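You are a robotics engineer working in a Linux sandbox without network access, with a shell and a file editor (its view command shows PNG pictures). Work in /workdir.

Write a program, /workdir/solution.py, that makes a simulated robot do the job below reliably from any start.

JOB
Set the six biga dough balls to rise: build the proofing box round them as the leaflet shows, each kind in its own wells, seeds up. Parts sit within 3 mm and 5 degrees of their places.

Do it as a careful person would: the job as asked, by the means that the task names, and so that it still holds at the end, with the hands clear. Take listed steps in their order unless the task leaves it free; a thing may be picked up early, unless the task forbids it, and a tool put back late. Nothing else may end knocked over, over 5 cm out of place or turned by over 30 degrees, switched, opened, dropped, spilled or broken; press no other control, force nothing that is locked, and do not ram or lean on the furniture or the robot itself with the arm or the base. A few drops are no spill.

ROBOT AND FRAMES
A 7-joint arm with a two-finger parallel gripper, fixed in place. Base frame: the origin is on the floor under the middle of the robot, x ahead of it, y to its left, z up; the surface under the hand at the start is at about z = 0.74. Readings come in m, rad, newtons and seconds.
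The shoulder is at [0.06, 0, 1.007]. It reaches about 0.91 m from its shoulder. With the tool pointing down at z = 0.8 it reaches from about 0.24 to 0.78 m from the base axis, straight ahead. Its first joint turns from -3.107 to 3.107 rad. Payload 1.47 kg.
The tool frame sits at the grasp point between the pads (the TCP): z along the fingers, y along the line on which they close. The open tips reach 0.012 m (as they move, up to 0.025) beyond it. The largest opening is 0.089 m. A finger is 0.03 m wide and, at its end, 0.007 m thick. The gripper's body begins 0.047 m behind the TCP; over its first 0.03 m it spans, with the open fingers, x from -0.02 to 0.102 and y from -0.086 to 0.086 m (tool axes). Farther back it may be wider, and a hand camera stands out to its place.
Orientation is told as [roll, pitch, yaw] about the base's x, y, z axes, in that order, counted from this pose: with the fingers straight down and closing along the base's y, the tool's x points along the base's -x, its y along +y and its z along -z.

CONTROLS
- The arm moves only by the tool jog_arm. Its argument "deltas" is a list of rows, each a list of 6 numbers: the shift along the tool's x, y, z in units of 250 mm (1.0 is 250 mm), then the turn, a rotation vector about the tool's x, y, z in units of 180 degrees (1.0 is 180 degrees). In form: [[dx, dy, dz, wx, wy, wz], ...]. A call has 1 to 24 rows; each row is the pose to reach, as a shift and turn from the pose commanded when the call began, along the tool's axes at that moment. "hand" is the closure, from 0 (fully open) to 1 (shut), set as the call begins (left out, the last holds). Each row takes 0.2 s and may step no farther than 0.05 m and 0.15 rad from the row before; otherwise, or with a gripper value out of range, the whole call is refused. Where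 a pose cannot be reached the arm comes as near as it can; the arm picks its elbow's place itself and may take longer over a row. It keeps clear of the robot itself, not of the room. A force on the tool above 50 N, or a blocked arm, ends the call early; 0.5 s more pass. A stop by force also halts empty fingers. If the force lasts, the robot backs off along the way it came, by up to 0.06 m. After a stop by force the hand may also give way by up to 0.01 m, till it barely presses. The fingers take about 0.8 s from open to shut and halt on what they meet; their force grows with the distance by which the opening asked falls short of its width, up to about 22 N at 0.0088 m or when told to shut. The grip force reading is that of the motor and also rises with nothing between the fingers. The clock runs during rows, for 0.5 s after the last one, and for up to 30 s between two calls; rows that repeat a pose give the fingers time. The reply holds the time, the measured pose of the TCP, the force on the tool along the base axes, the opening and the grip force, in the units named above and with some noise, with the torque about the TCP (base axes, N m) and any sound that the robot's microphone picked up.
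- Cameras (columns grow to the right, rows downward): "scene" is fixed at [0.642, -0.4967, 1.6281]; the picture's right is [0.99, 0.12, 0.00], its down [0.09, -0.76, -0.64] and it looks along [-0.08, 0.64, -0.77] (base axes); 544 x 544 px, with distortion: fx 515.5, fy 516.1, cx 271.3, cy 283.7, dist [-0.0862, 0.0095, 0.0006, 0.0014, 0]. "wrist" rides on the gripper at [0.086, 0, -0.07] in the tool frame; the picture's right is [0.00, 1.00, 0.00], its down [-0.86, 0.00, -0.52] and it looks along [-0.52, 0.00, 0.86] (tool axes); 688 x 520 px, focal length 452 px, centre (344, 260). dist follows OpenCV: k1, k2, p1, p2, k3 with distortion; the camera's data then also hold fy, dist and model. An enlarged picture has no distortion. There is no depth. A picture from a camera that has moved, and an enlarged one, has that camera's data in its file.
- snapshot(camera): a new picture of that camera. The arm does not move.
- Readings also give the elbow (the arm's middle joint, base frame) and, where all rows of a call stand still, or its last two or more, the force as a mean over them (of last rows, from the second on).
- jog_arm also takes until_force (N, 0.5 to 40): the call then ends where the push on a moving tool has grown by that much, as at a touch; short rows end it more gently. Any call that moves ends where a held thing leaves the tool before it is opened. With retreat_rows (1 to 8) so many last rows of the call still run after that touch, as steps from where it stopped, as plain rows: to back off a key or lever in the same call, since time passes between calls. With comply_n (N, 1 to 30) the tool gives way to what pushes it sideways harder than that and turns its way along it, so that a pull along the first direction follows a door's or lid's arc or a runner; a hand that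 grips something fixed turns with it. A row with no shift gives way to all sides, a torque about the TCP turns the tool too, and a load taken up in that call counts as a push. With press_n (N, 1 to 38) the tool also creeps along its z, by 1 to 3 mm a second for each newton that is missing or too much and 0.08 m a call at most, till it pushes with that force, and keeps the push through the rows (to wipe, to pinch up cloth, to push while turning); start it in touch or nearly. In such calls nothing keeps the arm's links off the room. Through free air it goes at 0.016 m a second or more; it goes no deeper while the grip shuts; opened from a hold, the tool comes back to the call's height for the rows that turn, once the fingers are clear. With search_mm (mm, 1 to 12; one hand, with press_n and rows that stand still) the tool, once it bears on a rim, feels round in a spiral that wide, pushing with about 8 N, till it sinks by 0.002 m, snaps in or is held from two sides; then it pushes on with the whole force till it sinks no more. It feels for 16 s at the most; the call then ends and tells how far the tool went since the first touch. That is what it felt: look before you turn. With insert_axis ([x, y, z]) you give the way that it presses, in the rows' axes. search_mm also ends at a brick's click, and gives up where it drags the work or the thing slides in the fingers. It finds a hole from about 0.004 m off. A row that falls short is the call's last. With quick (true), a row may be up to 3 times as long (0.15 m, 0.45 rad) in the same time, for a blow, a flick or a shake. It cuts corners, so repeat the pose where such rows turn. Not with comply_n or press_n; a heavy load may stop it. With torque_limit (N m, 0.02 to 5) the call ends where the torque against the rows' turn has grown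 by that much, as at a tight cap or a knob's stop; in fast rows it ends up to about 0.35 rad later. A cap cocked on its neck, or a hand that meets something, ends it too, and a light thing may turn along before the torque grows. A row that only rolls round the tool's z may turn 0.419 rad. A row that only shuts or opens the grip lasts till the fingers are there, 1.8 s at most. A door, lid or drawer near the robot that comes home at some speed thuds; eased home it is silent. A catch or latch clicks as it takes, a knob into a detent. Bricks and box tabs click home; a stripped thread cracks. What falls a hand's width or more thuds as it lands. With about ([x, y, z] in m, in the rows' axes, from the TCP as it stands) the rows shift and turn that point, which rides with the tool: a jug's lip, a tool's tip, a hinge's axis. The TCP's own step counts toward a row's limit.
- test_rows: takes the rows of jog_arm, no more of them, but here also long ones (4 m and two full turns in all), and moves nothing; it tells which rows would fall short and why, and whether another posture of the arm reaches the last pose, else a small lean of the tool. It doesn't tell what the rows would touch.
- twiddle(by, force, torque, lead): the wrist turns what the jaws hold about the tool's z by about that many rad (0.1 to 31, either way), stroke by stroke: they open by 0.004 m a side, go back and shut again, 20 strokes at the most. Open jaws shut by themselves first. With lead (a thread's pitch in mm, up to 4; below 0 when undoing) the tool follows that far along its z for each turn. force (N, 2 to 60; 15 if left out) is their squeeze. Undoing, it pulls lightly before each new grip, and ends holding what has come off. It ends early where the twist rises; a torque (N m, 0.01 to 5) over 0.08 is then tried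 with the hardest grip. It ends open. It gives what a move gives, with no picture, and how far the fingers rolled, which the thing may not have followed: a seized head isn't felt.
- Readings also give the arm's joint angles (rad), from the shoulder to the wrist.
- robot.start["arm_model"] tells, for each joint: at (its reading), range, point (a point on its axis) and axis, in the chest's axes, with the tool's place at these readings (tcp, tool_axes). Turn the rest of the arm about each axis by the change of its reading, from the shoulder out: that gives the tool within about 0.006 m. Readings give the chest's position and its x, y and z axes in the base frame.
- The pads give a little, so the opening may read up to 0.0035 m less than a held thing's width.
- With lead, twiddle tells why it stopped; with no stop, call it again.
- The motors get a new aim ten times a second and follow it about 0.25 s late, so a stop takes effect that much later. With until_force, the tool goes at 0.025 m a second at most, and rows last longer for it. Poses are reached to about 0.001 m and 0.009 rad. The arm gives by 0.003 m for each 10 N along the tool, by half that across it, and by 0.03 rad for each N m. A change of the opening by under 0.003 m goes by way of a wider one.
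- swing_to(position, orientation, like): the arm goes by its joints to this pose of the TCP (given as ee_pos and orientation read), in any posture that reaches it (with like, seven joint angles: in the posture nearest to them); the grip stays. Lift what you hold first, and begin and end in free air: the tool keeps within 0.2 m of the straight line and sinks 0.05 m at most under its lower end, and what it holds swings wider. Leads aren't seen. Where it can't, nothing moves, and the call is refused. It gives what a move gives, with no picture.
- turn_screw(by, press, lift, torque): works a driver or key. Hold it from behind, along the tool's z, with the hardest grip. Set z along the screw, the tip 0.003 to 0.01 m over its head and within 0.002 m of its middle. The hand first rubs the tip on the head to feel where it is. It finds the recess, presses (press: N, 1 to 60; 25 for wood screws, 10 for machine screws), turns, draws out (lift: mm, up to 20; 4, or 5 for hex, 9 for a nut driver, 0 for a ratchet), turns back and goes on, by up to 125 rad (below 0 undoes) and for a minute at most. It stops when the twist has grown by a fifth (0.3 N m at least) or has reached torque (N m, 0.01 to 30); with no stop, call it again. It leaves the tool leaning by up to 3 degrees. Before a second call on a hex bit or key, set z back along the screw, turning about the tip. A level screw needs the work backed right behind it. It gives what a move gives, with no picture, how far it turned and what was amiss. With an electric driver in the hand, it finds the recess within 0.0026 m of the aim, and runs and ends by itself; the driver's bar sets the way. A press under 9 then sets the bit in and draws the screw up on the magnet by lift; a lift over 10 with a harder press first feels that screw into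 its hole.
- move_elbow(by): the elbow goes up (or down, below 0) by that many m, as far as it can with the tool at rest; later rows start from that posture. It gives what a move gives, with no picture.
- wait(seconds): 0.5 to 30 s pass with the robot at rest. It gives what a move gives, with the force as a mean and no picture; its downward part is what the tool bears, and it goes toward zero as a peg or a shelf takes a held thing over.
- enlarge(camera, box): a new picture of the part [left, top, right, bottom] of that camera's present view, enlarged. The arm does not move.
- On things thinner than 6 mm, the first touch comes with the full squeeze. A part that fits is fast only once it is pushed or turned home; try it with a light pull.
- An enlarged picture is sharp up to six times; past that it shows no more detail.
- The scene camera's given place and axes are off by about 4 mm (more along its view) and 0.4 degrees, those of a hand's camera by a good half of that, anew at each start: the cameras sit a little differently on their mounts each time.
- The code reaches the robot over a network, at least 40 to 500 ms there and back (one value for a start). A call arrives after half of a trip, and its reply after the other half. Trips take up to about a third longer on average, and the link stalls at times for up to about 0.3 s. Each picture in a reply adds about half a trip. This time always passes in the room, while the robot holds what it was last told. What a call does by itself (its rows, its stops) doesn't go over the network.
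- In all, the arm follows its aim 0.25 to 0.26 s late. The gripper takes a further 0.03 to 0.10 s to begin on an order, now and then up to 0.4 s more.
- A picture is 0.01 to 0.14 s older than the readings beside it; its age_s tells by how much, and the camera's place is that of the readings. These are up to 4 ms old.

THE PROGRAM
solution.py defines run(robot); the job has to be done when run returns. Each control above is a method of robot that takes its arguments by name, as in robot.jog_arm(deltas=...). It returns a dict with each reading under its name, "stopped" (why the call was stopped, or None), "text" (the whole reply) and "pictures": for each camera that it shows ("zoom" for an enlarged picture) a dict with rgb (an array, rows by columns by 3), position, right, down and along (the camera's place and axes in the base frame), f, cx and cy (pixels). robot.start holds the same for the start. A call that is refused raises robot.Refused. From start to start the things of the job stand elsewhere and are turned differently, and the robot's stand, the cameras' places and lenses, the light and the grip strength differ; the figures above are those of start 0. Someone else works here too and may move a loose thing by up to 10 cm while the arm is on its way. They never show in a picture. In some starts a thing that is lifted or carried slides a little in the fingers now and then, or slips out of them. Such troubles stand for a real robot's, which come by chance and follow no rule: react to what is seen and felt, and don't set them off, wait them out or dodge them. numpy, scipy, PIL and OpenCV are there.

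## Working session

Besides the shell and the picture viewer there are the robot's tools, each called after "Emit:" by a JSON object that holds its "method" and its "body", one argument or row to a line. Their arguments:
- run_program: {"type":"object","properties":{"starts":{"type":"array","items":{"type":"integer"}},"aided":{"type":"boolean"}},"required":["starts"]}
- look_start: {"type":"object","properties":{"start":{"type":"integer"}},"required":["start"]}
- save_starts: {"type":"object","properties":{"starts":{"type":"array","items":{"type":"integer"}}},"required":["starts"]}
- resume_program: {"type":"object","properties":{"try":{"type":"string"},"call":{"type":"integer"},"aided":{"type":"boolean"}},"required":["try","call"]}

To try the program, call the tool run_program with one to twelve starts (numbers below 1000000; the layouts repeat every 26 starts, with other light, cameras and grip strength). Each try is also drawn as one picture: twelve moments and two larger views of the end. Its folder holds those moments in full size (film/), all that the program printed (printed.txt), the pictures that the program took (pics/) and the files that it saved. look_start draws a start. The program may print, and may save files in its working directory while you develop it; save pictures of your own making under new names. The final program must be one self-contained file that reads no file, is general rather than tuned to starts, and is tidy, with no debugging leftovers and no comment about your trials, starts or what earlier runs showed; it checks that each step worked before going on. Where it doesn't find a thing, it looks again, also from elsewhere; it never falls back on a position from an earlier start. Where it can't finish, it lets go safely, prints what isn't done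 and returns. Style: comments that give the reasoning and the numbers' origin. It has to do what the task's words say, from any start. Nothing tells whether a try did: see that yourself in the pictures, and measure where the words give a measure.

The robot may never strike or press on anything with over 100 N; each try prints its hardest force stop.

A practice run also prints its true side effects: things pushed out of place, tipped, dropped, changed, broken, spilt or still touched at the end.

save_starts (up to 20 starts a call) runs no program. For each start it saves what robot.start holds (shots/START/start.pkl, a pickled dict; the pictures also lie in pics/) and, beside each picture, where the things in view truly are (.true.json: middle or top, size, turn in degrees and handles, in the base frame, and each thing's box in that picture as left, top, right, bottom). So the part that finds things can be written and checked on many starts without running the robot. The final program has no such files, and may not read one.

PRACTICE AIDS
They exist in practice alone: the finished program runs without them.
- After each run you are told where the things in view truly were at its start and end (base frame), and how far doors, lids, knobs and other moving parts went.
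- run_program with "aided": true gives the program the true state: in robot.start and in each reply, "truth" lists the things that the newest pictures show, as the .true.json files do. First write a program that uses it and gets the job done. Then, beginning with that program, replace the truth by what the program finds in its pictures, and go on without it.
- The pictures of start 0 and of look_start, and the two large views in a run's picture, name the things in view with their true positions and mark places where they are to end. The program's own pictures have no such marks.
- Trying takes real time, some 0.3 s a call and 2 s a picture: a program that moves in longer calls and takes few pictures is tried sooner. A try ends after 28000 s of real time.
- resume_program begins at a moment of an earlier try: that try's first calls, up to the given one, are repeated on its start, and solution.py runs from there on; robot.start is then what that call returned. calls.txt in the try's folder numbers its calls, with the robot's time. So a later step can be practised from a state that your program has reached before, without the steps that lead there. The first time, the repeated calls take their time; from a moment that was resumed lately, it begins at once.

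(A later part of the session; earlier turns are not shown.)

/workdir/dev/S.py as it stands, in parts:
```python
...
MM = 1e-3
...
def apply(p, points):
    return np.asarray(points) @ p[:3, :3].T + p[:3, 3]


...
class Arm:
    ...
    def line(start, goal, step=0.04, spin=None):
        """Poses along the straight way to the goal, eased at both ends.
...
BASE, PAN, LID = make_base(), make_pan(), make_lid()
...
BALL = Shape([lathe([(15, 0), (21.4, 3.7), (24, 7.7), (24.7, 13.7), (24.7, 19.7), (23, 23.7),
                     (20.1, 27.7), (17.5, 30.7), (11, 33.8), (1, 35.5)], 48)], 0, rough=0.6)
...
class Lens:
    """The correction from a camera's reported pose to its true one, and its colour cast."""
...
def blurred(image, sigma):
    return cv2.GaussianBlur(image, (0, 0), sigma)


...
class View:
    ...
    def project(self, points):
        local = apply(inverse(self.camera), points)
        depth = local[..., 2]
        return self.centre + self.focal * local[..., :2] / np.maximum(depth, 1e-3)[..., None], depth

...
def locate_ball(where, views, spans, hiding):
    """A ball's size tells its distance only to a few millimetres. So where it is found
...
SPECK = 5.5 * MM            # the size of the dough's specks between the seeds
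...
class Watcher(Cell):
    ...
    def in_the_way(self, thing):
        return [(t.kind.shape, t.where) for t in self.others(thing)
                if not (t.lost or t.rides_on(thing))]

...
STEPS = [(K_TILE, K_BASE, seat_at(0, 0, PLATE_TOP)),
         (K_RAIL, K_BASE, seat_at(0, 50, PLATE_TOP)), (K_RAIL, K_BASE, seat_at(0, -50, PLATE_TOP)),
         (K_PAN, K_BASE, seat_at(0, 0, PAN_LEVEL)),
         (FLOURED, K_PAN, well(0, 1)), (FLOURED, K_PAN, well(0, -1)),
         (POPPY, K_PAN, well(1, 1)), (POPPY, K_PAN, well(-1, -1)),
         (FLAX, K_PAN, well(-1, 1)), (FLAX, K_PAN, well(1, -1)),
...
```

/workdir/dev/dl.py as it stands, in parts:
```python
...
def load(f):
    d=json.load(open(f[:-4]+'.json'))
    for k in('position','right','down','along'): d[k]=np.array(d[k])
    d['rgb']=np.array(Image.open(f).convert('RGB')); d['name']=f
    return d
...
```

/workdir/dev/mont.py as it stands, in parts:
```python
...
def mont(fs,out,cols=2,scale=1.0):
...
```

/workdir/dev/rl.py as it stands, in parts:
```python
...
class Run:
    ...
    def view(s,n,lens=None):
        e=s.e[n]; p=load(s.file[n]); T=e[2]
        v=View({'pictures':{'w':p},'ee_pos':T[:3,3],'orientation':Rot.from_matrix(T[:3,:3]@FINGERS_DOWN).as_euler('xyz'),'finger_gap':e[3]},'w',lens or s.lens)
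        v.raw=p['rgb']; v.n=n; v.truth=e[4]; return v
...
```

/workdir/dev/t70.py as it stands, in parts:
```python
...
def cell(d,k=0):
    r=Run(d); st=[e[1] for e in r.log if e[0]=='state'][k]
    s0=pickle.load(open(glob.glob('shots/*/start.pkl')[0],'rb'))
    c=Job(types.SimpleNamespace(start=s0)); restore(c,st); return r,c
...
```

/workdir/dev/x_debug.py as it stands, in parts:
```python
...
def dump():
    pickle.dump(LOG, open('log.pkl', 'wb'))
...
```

```bash
cd /workdir; cat > dev/t86.py <<'E'
from t70 import *
import S
out=[]
for d in sorted(glob.glob('runs/02[6-9]*')+glob.glob('runs/032*')):
    if not os.path.exists(d+'/log.pkl'): continue
    r=Run(d); sts=[e[1] for e in r.log if e[0]=='state']
    for j,st in enumerate(sts[:-1]):
        if not 4<=st['n']<=9: continue
        try: _,c=cell(d,j+1)
        except Exception as e: continue
        end=sts[j+1]['call']; kind,hk,seat=STEPS[st['n']]; t=[t for t in c.things if t.seat is seat][0]
        E=[e for e in r.fits if e[1]=='PAN' and st['call']<e[4][-1]<=end and len(e[4])==1]
        if not E: continue
        e=E[-1]; n=e[4][0]; place=e[3]@seat
        T=[x for x in r.e[n][4] or [] if 'ball' in x['name']]; P=[x for x in r.e[n][4] or [] if 'roll pan' in x['name']]
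        if not T or not P: continue
        x=min(T,key=lambda x:np.linalg.norm(x['centre']-apply(place,BALL.middle)))
        bias=apply(e[3],PAN.middle)-P[0]['centre']
        out.append((d,n,kind.name,place,(x['centre']+bias-place[:3,3])[:2],c.lens.fix,c.lens.cast,[([k for k in dir(S) if getattr(S,k) is s][0],p) for s,p in c.in_the_way(t)]))
pickle.dump(out,open('dev/wells.pkl','wb')); print(len(out))
o=np.array([np.linalg.norm(x[4]) for x in out])/MM; print(np.sort(o).round(1))
E
python3 dev/t86.py; cat > dev/t87.py <<'E'
from rl import *
import S,sys,time
S.note=lambda *a:None; S.QUIET=True
D=pickle.load(open('dev/wells.pkl','rb')); R={}; res={}
for k,(d,n,name,place,off,fix,cast,hid) in enumerate(D):
    r=R.setdefault(d,None) or Run(d); R[d]=r; L=Lens(); L.fix,L.cast=fix,cast
    v=r.view(n,L); hid=[(getattr(S,a),b) for a,b in hid]
    f=locate_ball(place,[v],(8*MM,8*MM,0),hid)
    e=((f.where-place)[:2,3]-off)/MM; res.setdefault(name[:5],[]).append((np.linalg.norm(e),f.support,d[5:],n))
for k,v in res.items():
    print(k,'err',np.sort([x[0] for x in v]).round(1)[::-1][:20],'sup',np.sort([x[1] for x in v]).round(2)[:12], sorted(v)[-1][2:])
E
python3 dev/t87.py
```

```text
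137
[ 0.1  0.1  0.2  0.2  0.2  0.3  0.3  0.3  0.4  0.4  0.4  0.4  0.4  0.4  0.5  0.5  0.5  0.6  0.6  0.6  0.6  0.7  0.7  0.7  0.7  0.8  0.8  0.8  0.8  0.8  0.8  0.9  0.9  0.9  0.9  0.9  0.9  0.9  1.
  1.   1.   1.   1.   1.   1.   1.   1.   1.   1.1  1.1  1.1  1.1  1.1  1.1  1.1  1.1  1.1  1.1  1.1  1.1  1.2  1.2  1.2  1.2  1.2  1.2  1.2  1.3  1.3  1.3  1.3  1.3  1.3  1.3  1.3  1.3  1.4  1.4
  1.4  1.4  1.5  1.5  1.5  1.5  1.5  1.6  1.6  1.6  1.6  1.7  1.7  1.7  1.7  1.7  1.7  1.8  1.8  1.8  1.8  1.9  1.9  2.   2.   2.   2.   2.   2.1  2.1  2.2  2.2  2.3  2.3  2.4  2.4  2.6  2.8  3.1
 46.5 46.8 47.6 48.1 62.1 62.5 62.9 63.  63.7 64.  64.5 64.6 64.6 64.8 65.6 66.1 66.2 67.  68.  68. ]
flour err [79.1 63.6 61.7 59.  56.8 56.  46.1 39.4  1.6  1.3  1.3  1.2  1.2  1.2  1.1  1.   1.   1.   1.   0.9] sup [0.15 0.16 0.16 0.17 0.17 0.17 0.19 0.2  0.65 0.67 0.69 0.69] ('026_start59', 217)
poppy err [69.  63.  61.2 61.  59.1 58.1 51.8  1.8  1.5  1.5  1.4  1.2  1.2  1.2  1.2  1.1  1.1  1.1  0.9  0.9] sup [0.15 0.18 0.18 0.19 0.19 0.2  0.24 0.3  0.3  0.31 0.32 0.33] ('026_start59', 242)
flax  err [65.9 64.9 64.5 59.  59.   1.8  1.5  1.1  1.1  1.   1.   0.9  0.9  0.8  0.8  0.7  0.7  0.7  0.7  0.7] sup [0.17 0.2  0.2  0.22 0.28 0.71 0.76 0.76 0.77 0.77 0.78 0.79] ('026_start55', 350)
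```

```bash
cd /workdir; cat > dev/t88.py <<'E'
from rl import *
D=pickle.load(open('dev/wells.pkl','rb')); R={}; ims=[]
for k,(d,n,name,place,off,fix,cast,hid) in enumerate(D):
    if 'poppy' not in name or '026' in d or len(ims)>=36 or k%2: continue
    r=R.setdefault(d,None) or Run(d); R[d]=r; L=Lens(); L.fix,L.cast=fix,cast
    v=r.view(n,L); p,z=v.project(apply(place,BALL.middle)); sc=v.focal[0]/z; x,y=p.astype(int); part=np.s_[y-80:y+80,x-80:x+80]
    g=v.log[part].mean(2)
    # specks: bright blobs, not lines
    size=int(SPECK*sc)|1
    lines=np.max([cv2.morphologyEx(g,cv2.MORPH_OPEN,cv2.line(np.zeros((size+4,size+4),np.uint8),tuple(((size+3)/2+(size+3)/2*np.array([np.cos(a),np.sin(a)])).round().astype(int)),tuple(((size+3)/2-(size+3)/2*np.array([np.cos(a),np.sin(a)])).round().astype(int)),1)) for a in np.arange(8)*np.pi/8],0)
    s=blurred(np.clip((g-lines)/.25,0,1),1*MM*sc)
    gr=blurred(np.abs(g-blurred(g,MM*sc)),.8*MM*sc)/.15
    ims+=[v.raw[part]]+[np.dstack([np.uint8(np.clip(a,0,1)*255)]*3) for a in (gr,s*2.5)]
mont(ims,'v/a.png',9,1)
E
python3 dev/t88.py
```

```text
(no output)
```

View /workdir/v/a.png

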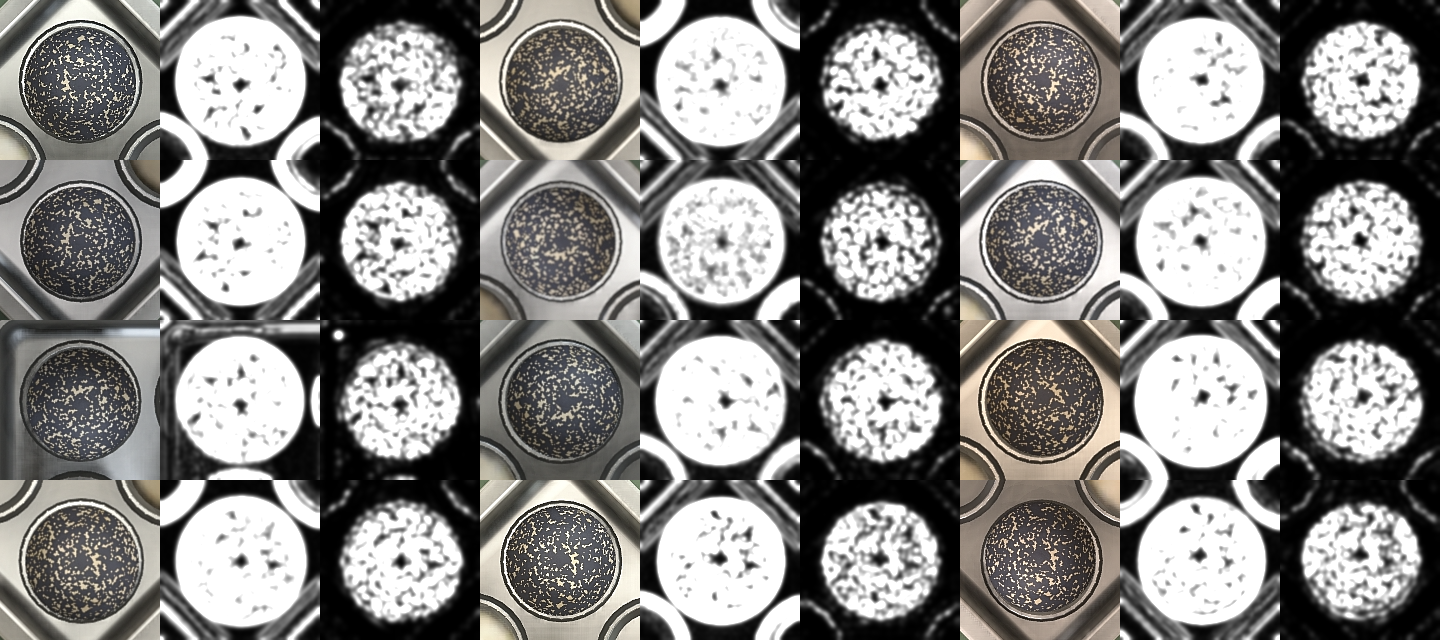

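```bash
cd /workdir; wc -l dev/src/*; cat dev/src/50_vision.py dev/src/55_match.py
```

```text
    87 dev/src/10_geom.py
   192 dev/src/20_arm.py
   165 dev/src/30_shapes.py
    91 dev/src/40_parts.py
   213 dev/src/50_vision.py
   113 dev/src/55_match.py
   163 dev/src/60_kinds.py
   168 dev/src/65_find.py
   160 dev/src/70_cell.py
   213 dev/src/75_watch.py
   322 dev/src/80_skills.py
   195 dev/src/90_job.py
  2082 total
# --------------------------------------------------------------------------------------
# Pictures, and fitting shapes to them
# --------------------------------------------------------------------------------------

def hand_boxes(gap):
    """The hand as (low corner, high corner) boxes in the tool frame, in m."""
    g, tip = gap / 2 / MM, tip_depth(gap) / MM
    spread = 52 + 34 * gap / FULL_GAP
    boxes = []
    for s in (1, -1):
        boxes += [((-16, 16), (s * g, s * (g + 7.5)), (tip - 41, tip)),             # pad
                  ((-9, 9), (s * g, s * (g + 14.5)), (tip - 41, tip - 8.5)),        # its back
                  ((-14, 14), (s * g, s * (g + 19)), (tip - 56, tip - 40)),         # knuckle
                  ((-10, 10), (s * g, s * (g + 36)), (-60, tip - 52))]              # link
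    boxes += [((-10, 10), (-spread, spread), (-95, tip - 59)),                      # outer links
              ((-28, 28), (-53, 53), (-100, -47)), ((-42, 42), (-55, 55), (-290, -100)),
              ((28, 112), (-15, 15), (-128, -66)),                                  # camera
              ((-56, -28), (-18, 18), (-124, -83))]                                 # rear box
    return np.sort(np.array(boxes, float), axis=2).transpose(0, 2, 1) * MM


class Lens:
    """The correction from a camera's reported pose to its true one, and its colour cast."""

    def __init__(self):
        self.fix, self.cast = np.eye(4), np.zeros(2, np.float32)

    def balance(self, views):
        """Takes the green of the table as the zero of all hues."""
        hues = np.vstack([view.hues[view.free > 0][::7] for view in views])
        self.cast = np.median(hues[(hues < -0.04).all(1)], axis=0)


def blurred(image, sigma):
    return cv2.GaussianBlur(image, (0, 0), sigma)


def despeckled(image, size):
    """The image without its bright specks of up to size pixels."""
    size = int(np.clip(size, 3, 41)) | 1
    return cv2.morphologyEx(image, cv2.MORPH_OPEN,
                            cv2.getStructuringElement(cv2.MORPH_ELLIPSE, (size, size)))


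class View:
    """One picture, with the camera's pose and the hand's at that moment."""

    def __init__(self, reading, camera, lens):
        picture = reading["pictures"][camera]
        self.lens, self.tool, self.gap = lens, tool_pose(reading), reading["finger_gap"]
        self.rgb = blurred(picture["rgb"].astype(np.float32), 0.6)
        # Ratios of colours stay the same in light and shade, hence the logarithm.
        self.log = np.log(self.rgb + 6)
        self.hues = self.log[..., ::2] - self.log[..., 1:2]
        axes = np.column_stack([picture["right"], picture["down"], picture["along"]])
        self.reported = pose(picture["position"], Rotation.from_matrix(axes).as_matrix())
        self.focal = np.array([picture["f"], picture.get("fy", picture["f"])])
        self.centre = np.array([picture["cx"], picture["cy"]]) - 0.5
        self.size = np.array(self.rgb.shape[1::-1])
        self.load = []                      # (shape, pose) of what the hand holds
        self.free = np.ones(self.rgb.shape[:2], np.uint8)
        for low, high in hand_boxes(self.gap)[:8]:
            corners = list(itertools.product(*zip(low - 1.5 * MM, high + 1.5 * MM)))
            pixels, depth = self.project(apply(self.tool, corners))
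            if depth.min() > 0:
                cv2.fillConvexPoly(self.free, cv2.convexHull(pixels.astype(np.int32)), 0)

    @property
    def camera(self):
        return self.reported @ self.lens.fix

    @property
    def eye(self):
        return self.camera[:3, 3]

    def project(self, points):
        local = apply(inverse(self.camera), points)
        depth = local[..., 2]
        return self.centre + self.focal * local[..., :2] / np.maximum(depth, 1e-3)[..., None], depth

    def on_level(self, pixels, z):
        """The points at height z that the pixels show."""
        flat = (np.asarray(pixels, float) - self.centre) / self.focal
        rays = np.concatenate([flat, np.ones_like(flat[..., :1])], -1) @ self.camera[:3, :3].T
        return self.eye + rays * ((z - self.eye[2]) / rays[..., 2:])

    def cover(self, parts):
        """A mask of the pixels that the parts, given as (shape, pose), take up."""
        mask = np.zeros_like(self.free)
        for shape, where in parts:
            for solid in shape.solids:
                pixels, depth = self.project(apply(where, solid.corners))
                if depth.min() > 0.01:
                    cv2.fillConvexPoly(mask, cv2.convexHull(pixels.round().astype(np.int32)), 1)
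        return cv2.dilate(mask, np.ones((5, 5), np.uint8))

    def shows(self, points, border=3):
        """Which points lie in the picture and not behind a finger."""
        pixels, depth = self.project(points)
        good = (depth > 0.02) & ((pixels > border) & (pixels < self.size - 1 - border)).all(-1)
        u, v = pixels[good].round().astype(int).T
        good[good] = self.free[v, u] > 0
        return good


def sample(image, pixels):
    pixels = pixels.astype(np.float32)
    return cv2.remap(image, pixels[..., 0], pixels[..., 1], cv2.INTER_LINEAR,
                     borderMode=cv2.BORDER_REPLICATE)


def visible_edges(view, shape, where, hiding, most=700):
    """The shape's edge points that the view shows; hiding lists (shape, pose) in the way."""
    rows = shape.edges(apply(inverse(where), view.eye))
    rows = rows[view.shows(apply(where, rows[:, 0]))]
    back = inverse(where)
    return unhidden(rows[::len(rows) // most + 1], apply(back, view.eye),
                    [(other, back @ place) for other, place in [*hiding, *view.load]])


def edge_normals(view, where, rows):
    """For each edge point, the direction in the picture that leads outward across it."""
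    points = apply(where, rows[:, 0])
    tangent, outward = (view.project(points + 1e-4 * rows[:, k] @ where[:3, :3].T)[0]
                        - view.project(points)[0] for k in (1, 2))
    normal = unit(tangent)[:, ::-1] * (1, -1)
    return normal * np.where(np.sum(normal * outward, 1) < 0, -1, 1)[:, None]


def find_edges(view, where, rows, window):
    """Looks across each expected edge, within window pixels, for the steepest step.

    Returns the pixels found, the outward normals and the steps' strengths (0 for none)."""
    pixels, normal = view.project(apply(where, rows[:, 0]))[0], edge_normals(view, where, rows)
    tangent = normal[:, ::-1] * (1, -1)
    offsets = np.arange(-window - 1, window + 1.01, 0.5)
    across = pixels[:, None] + offsets[:, None] * normal[:, None]
    profile = sum(sample(view.rgb, across + k * tangent[:, None]) for k in (-1.2, 0, 1.2)) / 3
    fall = profile[:, :-2] - profile[:, 2:]
    fall = np.where(rows[:, 3].any(1, keepdims=True), np.sum(fall * rows[:, 3:], 2),
                    np.linalg.norm(fall, axis=2))
    left, middle, right = fall[:, :-2], fall[:, 1:-1], fall[:, 2:]
    offsets = offsets[2:-2]
    peaks = np.where((middle >= left) & (middle > right), np.maximum(middle, 0), 0)
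    best = np.argmax(peaks * np.exp(-0.7 * (offsets / window) ** 2), axis=1)
    index = np.arange(len(rows)), best
    bend = np.minimum(left[index] - 2 * middle[index] + right[index], -1e-6)
    found = offsets[best] + 0.5 * np.clip(0.5 * (left[index] - right[index]) / bend, -0.5, 0.5)
    return pixels + found[:, None] * normal, normal, peaks[index]


WEAKEST_EDGE = 2.5                        # grey levels per pixel; the grain stays below it

# A pose matched to pictures. support tells from 0 to 1 how well all its edges were found,
# firm the same for those that most surely tell whether it is still there.
Fit = namedtuple("Fit", "where support firm")


def fit(shape, where, views, slack, reach, hiding=(), frame=None, lens_slack=(0,) * 6):
    """Moves a shape until its edges lie on those in the views, first looking reach (m) far.

    slack holds how far it may be from the first guess, as three shifts (m) and three turns
    (rad) along the axes of frame; a 0 holds that direction. With lens_slack the camera's
    mounting is fitted too."""
    frame = pose(where[:3, 3]) if frame is None else frame
    slack = np.r_[slack, lens_slack]
    free, lens = slack > 0, views[0].lens
    first, first_fix, state = where, lens.fix, np.zeros(12)
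    for number, share in enumerate((1, 0.7, 0.45, 0.25, 0, 0)):
        if number % 2 == 0:
            edges = [visible_edges(view, shape, where, hiding) for view in views]
        matches, strength, window = [], [], []
        for view, rows in zip(views, edges):
            if len(rows):
                # Errors count in pixels, or in the shape's own roughness where that is more.
                scale = view.focal[0] / np.median(view.project(apply(where, rows[:, 0]))[1])
                least = max(1.0, shape.rough * scale)
                wide = max(share * reach * scale, 2 * least)
                pixels, normal, step = find_edges(view, where, rows, wide)
                matches.append((view, rows[:, 0], pixels, normal / least))
                strength, window = np.r_[strength, step], np.r_[window, [wide / least] * len(rows)]
        if not matches:
            lens.fix = first_fix
            return Fit(first, 0, 0)
        weight = (strength > WEAKEST_EDGE) * np.minimum(strength / (np.median(strength) + 1), 1)
        for cut in (window, window * 0.7, np.maximum(window * 0.5, 1.2)):
            errors, jacobians = [], []
            for view, local, pixels, normal in matches:
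                points = apply(where, local)
                seen = apply(inverse(view.camera), points)
                errors.append(np.sum(normal * (pixels - view.project(points)[0]), 1))
                pull = normal * view.focal / seen[:, 2:]
                pull = np.c_[pull, -np.sum(pull * seen[:, :2], 1) / seen[:, 2]]
                in_frame = pull @ view.camera[:3, :3].T @ frame[:3, :3]
                lever = apply(inverse(frame), points) - state[:3]
                jacobians.append(np.c_[in_frame, np.cross(lever, in_frame),
                                       -pull, -np.cross(seen, pull)])
            error, jacobian = np.concatenate(errors), np.vstack(jacobians)[:, free]
            # Neighbouring edge points share their errors, so each counts for little.
            w = 0.3 * weight * np.maximum(1 - (error / cut) ** 2, 0) ** 2
            prior = 1 / slack[free] ** 2
            state[free] += np.linalg.solve(jacobian.T @ (w[:, None] * jacobian) + np.diag(prior),
                                           jacobian.T @ (w * error) - prior * state[free])
            where = frame @ pose(state[:3], turn(state[3:6])) @ inverse(frame) @ first
            lens.fix = first_fix @ pose(state[6:9], turn(state[9:]))
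    # A part that has slid along its length still matches its long edges, so both sorts of
    # edge must be found, and in the newest view, unless that hides them.
    found = (np.abs(error) < 1.2) & (weight > 0)
    newest, lengthwise = found[len(found) - len(edges[-1]):], np.abs(edges[-1][:, 1, 0]) > 0.7
    firm = min((newest[sort].sum() + 2) / (sort.sum() + 2) for sort in (lengthwise, ~lengthwise))
    return Fit(where, found.sum() / max(len(found), 100), firm)


SEED_LINE = 14 * MM                       # the seeds reach down to about a ball's widest part


def ball_share(hues, inside, outside):
    """For each pixel, from 0 to 1, how much commoner its hue is inside a ball than outside."""
    bins = np.clip(hues / 0.015 + 64, 0, 127).astype(int) @ (128, 1)

    def frequency(mask):
        counts = np.bincount(bins[mask], minlength=128 * 128).reshape(128, 128)
        return blurred(counts / max(mask.sum(), 1), 1.5).ravel() + 1e-5

    return np.float32(frequency(inside) / (frequency(inside) + frequency(outside)))[bins]


def outline_scores(view, shape, where, shifts, hiding, width, by_hue):
    """For each shift of a shape, how well its edges stand out in the view (0 to 1), and the
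    share of them that can be seen. Colours are compared width (m) either side of an edge."""
    rows = visible_edges(view, shape, where, hiding, most=110)
    if len(rows) < 12:
        return np.zeros((2, len(shifts)))
    pixels, depth = view.project(apply(where, rows[:, 0]) + shifts[:, None])
    scale = view.focal[0] / np.median(depth)
    across = max(width * scale, 1.0)
    normal = edge_normals(view, where, rows) * across
    # Only the part of the picture that is needed gets filtered.
    low = np.clip(pixels.min((0, 1)) - 10 * MM * scale, 0, view.size - 8).astype(int)
    high = np.clip(pixels.max((0, 1)) + 10 * MM * scale, 8, view.size).astype(int)
    part, at = np.s_[low[1]:high[1], low[0]:high[0]], pixels - low

    def step(picture):
        picture = blurred(picture, 0.5 * across)
        return sample(picture, at - normal) - sample(picture, at + normal)

    def contrast(picture):
        change = step(picture)
        grey = change.mean(2, keepdims=True)
        size = np.sqrt(np.square(grey[..., 0]) + 4 * np.square(change - grey).sum(2))
        return size / (size + 0.1)          # a faint edge counts nearly as much as a sharp one

    score = contrast(view.log[part])
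    if shape is BALL:
        # Seeds make edges everywhere, so the seeded part is judged without its specks.
        plain = despeckled(view.log[part], SPECK * scale)
        score = np.where(rows[:, 0, 2] > SEED_LINE, contrast(plain), score)
        if by_hue:
            free, span = view.free[part] > 0, np.abs(shifts).max()
            middle = view.project(apply(where, BALL.middle))[0] - low
            radius = np.hypot(*(np.indices(free.shape)[::-1] - middle[:, None, None])) / scale
            share = ball_share(view.hues[part], free & (radius < max(20 * MM - span, 10 * MM)),
                               free & (np.abs(radius - 33.5 * MM - span / 2) < 6.5 * MM))
            score = 0.3 * score + 0.7 * step(share)
        else:
            # Specks beyond the outline show that it is in the wrong place.
            specks = blurred(np.minimum((view.log[part] - plain).mean(2), 0.3), MM * scale)
            score -= 2 * sample(specks, at + unit(normal) * 3 * MM * scale)
    seen = sample(view.free, pixels) * ((pixels > 2) & (pixels < view.size - 3)).all(2)
    return np.array([(score * seen).sum(1) / np.maximum(seen.sum(1), 0.7 * len(rows)),
                     np.full(len(shifts), min(len(rows) / 60, 1))])


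def search(shape, where, views, spans, hiding=(), axes=np.eye(3), finest=0.5 * MM, by_hue=False):
    """Tries all shifts within spans (m, along axes), first on a coarse grid, then on finer
    ones round the best. Unlike fit, this cannot be caught by a wrong edge nearby.

    by_hue is for a ball seen against the pan, whose rings and gleams make edges too."""
    spans, step = np.array(spans, float), max(max(spans) / 8, 2 * MM)
    while True:
        steps = [step * np.arange(-n, n + 1) for n in np.floor(spans / step + 0.5)]
        shifts = np.stack(np.meshgrid(*steps), -1).reshape(-1, 3) @ axes.T
        score, share = np.stack([outline_scores(view, shape, where, shifts, hiding,
                                                max(0.6 * step, MM), by_hue) for view in views], 1)
        mean = (score * share).sum(0) / np.maximum(share.sum(0), 1)
        best = np.argmax(mean)
        where = shifted(where, shifts[best])
        if step <= finest:
            return Fit(where, mean[best], score[-1, best])
        spans, step = np.minimum(spans, step), step / 2


def in_box(where):
    """Whether a pose lies higher than the board, and so on the box's base or above it."""
    return where[2, 3] > TABLE + (PLATE_TOP - 1.5) * MM


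def locate_ball(where, views, spans, hiding):
    """A ball's size tells its distance only to a few millimetres. So where it is found
    near the height of the table, the board or a well's floor, it is taken to stand on that."""
    found = search(BALL, where, views, spans, hiding, by_hue=in_box(where))
    for z in TABLE + np.array([0, BOARD.box[1, 2], (PAN_LEVEL + WELL_FLOOR) * MM]):
        if spans[2] and abs(found.where[2, 3] - z) < 4 * MM and tilt_of(where) < DEG:
            return search(BALL, at_height(found.where, z), views, (4 * MM, 4 * MM, 0), hiding,
                          by_hue=in_box(where))
    return found


def lean_ball(where, views, hiding):
    """A ball may lean on an edge or lie on its sloping underside, and would lie so in its
    well too. Seen from all round, its flattened outline tells the tilt to some 10 degrees.
    Small tilts count as none, as the ball rocks upright from them."""
    def match(lean, middle, span):
        axes = turn((*lean, 0))
        return search(BALL, pose(middle - axes @ BALL.middle, axes), views, (span,) * 3, hiding,
                      by_hue=in_box(where)), lean

    upright = best = match(np.zeros(2), apply(where, BALL.middle), 6 * MM)
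    for step in np.array([30, 16, 10, 6]) * DEG:
        middle = apply(best[0].where, BALL.middle)
        best = max([best] + [match(best[1] + change, middle, 2 * MM) for change in circle(step, sides=6)],
                   key=lambda m: m[0].support)
    note("lean", tilt_of(best[0].where) / DEG, upright[0].support, best[0].support, apply(best[0].where, BALL.middle) / MM)
    return (best if tilt_of(best[0].where) > 17 * DEG else upright)[0]
```

```bash
cd /workdir; cat dev/t85.py dev/t87.py dev/t88.py
```

```text
from rl import *
import S,sys,time
S.note=lambda *a:None; S.QUIET=True
def sphere(count):
    z=1-(np.arange(count)+.5)*2/count; a=np.arange(count)*2.39996
    return np.c_[np.sqrt(1-z*z)*np.cos(a),np.sqrt(1-z*z)*np.sin(a),z]
LEANS=np.array([turn(unit(np.cross(UP,d))*np.arccos(d[2])) for d in sphere(1200)])
def seed_axes(middle,views,hiding,line,thr):
    skin=sphere(300); radii=np.array([24.5,24.5,17.5])*MM
    points=middle+(skin*radii)@LEANS.transpose(0,2,1); normals=unit(skin/radii)@LEANS.transpose(0,2,1)
    want=np.where(skin[:,2]*radii[2]+BALL.middle[2]>line,1,-1); total=count=0
    for view in views:
        pixels,depth=view.project(points); scale=view.focal[0]/depth.mean(); grey=view.log.mean(2)
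        grain=blurred(np.abs(grey-blurred(grey,MM*scale)),.8*MM*scale)
        nearer=[p for p in hiding if np.linalg.norm(apply(p[1],p[0].middle)-view.eye)<depth.mean()-.02]
        seen=(np.sum(normals*unit(view.eye-points),2)>.45)*sample(view.free,pixels)
        total=total+(seen*want*np.clip(sample(grain,pixels)/thr-1,-1,1)).sum(1); count=count+seen.sum(1)
    score=total/np.maximum(count,1); w=np.exp((score-score.max())/.01)
    d=unit(w@LEANS[:,:,2]); return turn(unit(np.cross(UP,d))*np.arccos(d[2])),score.max()
if __name__=='__main__':
  D=pickle.load(open('dev/balls4.pkl','rb')); R={}
  for k,(d,ns,t,w,fix,cast,hid) in enumerate(D):
    if k%2!=int(sys.argv[1]) or 'flour' in t['name']: continue
    r=R.setdefault(d,None) or Run(d); R[d]=r; L=Lens(); L.fix,L.cast=fix,cast
    views=[r.view(n,L) for n in ns]; hid=[(getattr(S,a),b) for a,b in hid]
    f=search(BALL,pose(apply(w,BALL.middle)-BALL.middle),views,(12*MM,)*2+(6*MM,),hid,by_hue=in_box(w)); m=apply(f.where,BALL.middle); s=''
    for line,thr in ((14*MM,.05),(12*MM,.05),(14*MM,.08),(12*MM,.03)):
        t0=time.time(); A,sc=seed_axes(m,views,hid,line,thr); s+=' | %3.0f %.2f'%(tilt_of(A)/DEG,sc)
    print('%2d'%t['tilt'],d[5:],t['name'][:4],'%.2f'%f.support,(m-t['centre'])/MM,s,'%.1f'%(time.time()-t0),flush=True)
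from rl import *
import S,sys,time
S.note=lambda *a:None; S.QUIET=True
D=pickle.load(open('dev/wells.pkl','rb')); R={}; res={}
for k,(d,n,name,place,off,fix,cast,hid) in enumerate(D):
    r=R.setdefault(d,None) or Run(d); R[d]=r; L=Lens(); L.fix,L.cast=fix,cast
    v=r.view(n,L); hid=[(getattr(S,a),b) for a,b in hid]
    f=locate_ball(place,[v],(8*MM,8*MM,0),hid)
    e=((f.where-place)[:2,3]-off)/MM; res.setdefault(name[:5],[]).append((np.linalg.norm(e),f.support,d[5:],n))
for k,v in res.items():
    print(k,'err',np.sort([x[0] for x in v]).round(1)[::-1][:20],'sup',np.sort([x[1] for x in v]).round(2)[:12], sorted(v)[-1][2:])
from rl import *
D=pickle.load(open('dev/wells.pkl','rb')); R={}; ims=[]
for k,(d,n,name,place,off,fix,cast,hid) in enumerate(D):
    if 'poppy' not in name or '026' in d or len(ims)>=36 or k%2: continue
    r=R.setdefault(d,None) or Run(d); R[d]=r; L=Lens(); L.fix,L.cast=fix,cast
    v=r.view(n,L); p,z=v.project(apply(place,BALL.middle)); sc=v.focal[0]/z; x,y=p.astype(int); part=np.s_[y-80:y+80,x-80:x+80]
    g=v.log[part].mean(2)
    # specks: bright blobs, not lines
    size=int(SPECK*sc)|1
    lines=np.max([cv2.morphologyEx(g,cv2.MORPH_OPEN,cv2.line(np.zeros((size+4,size+4),np.uint8),tuple(((size+3)/2+(size+3)/2*np.array([np.cos(a),np.sin(a)])).round().astype(int)),tuple(((size+3)/2-(size+3)/2*np.array([np.cos(a),np.sin(a)])).round().astype(int)),1)) for a in np.arange(8)*np.pi/8],0)
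    s=blurred(np.clip((g-lines)/.25,0,1),1*MM*sc)
    gr=blurred(np.abs(g-blurred(g,MM*sc)),.8*MM*sc)/.15
    ims+=[v.raw[part]]+[np.dstack([np.uint8(np.clip(a,0,1)*255)]*3) for a in (gr,s*2.5)]
mont(ims,'v/a.png',9,1)
```

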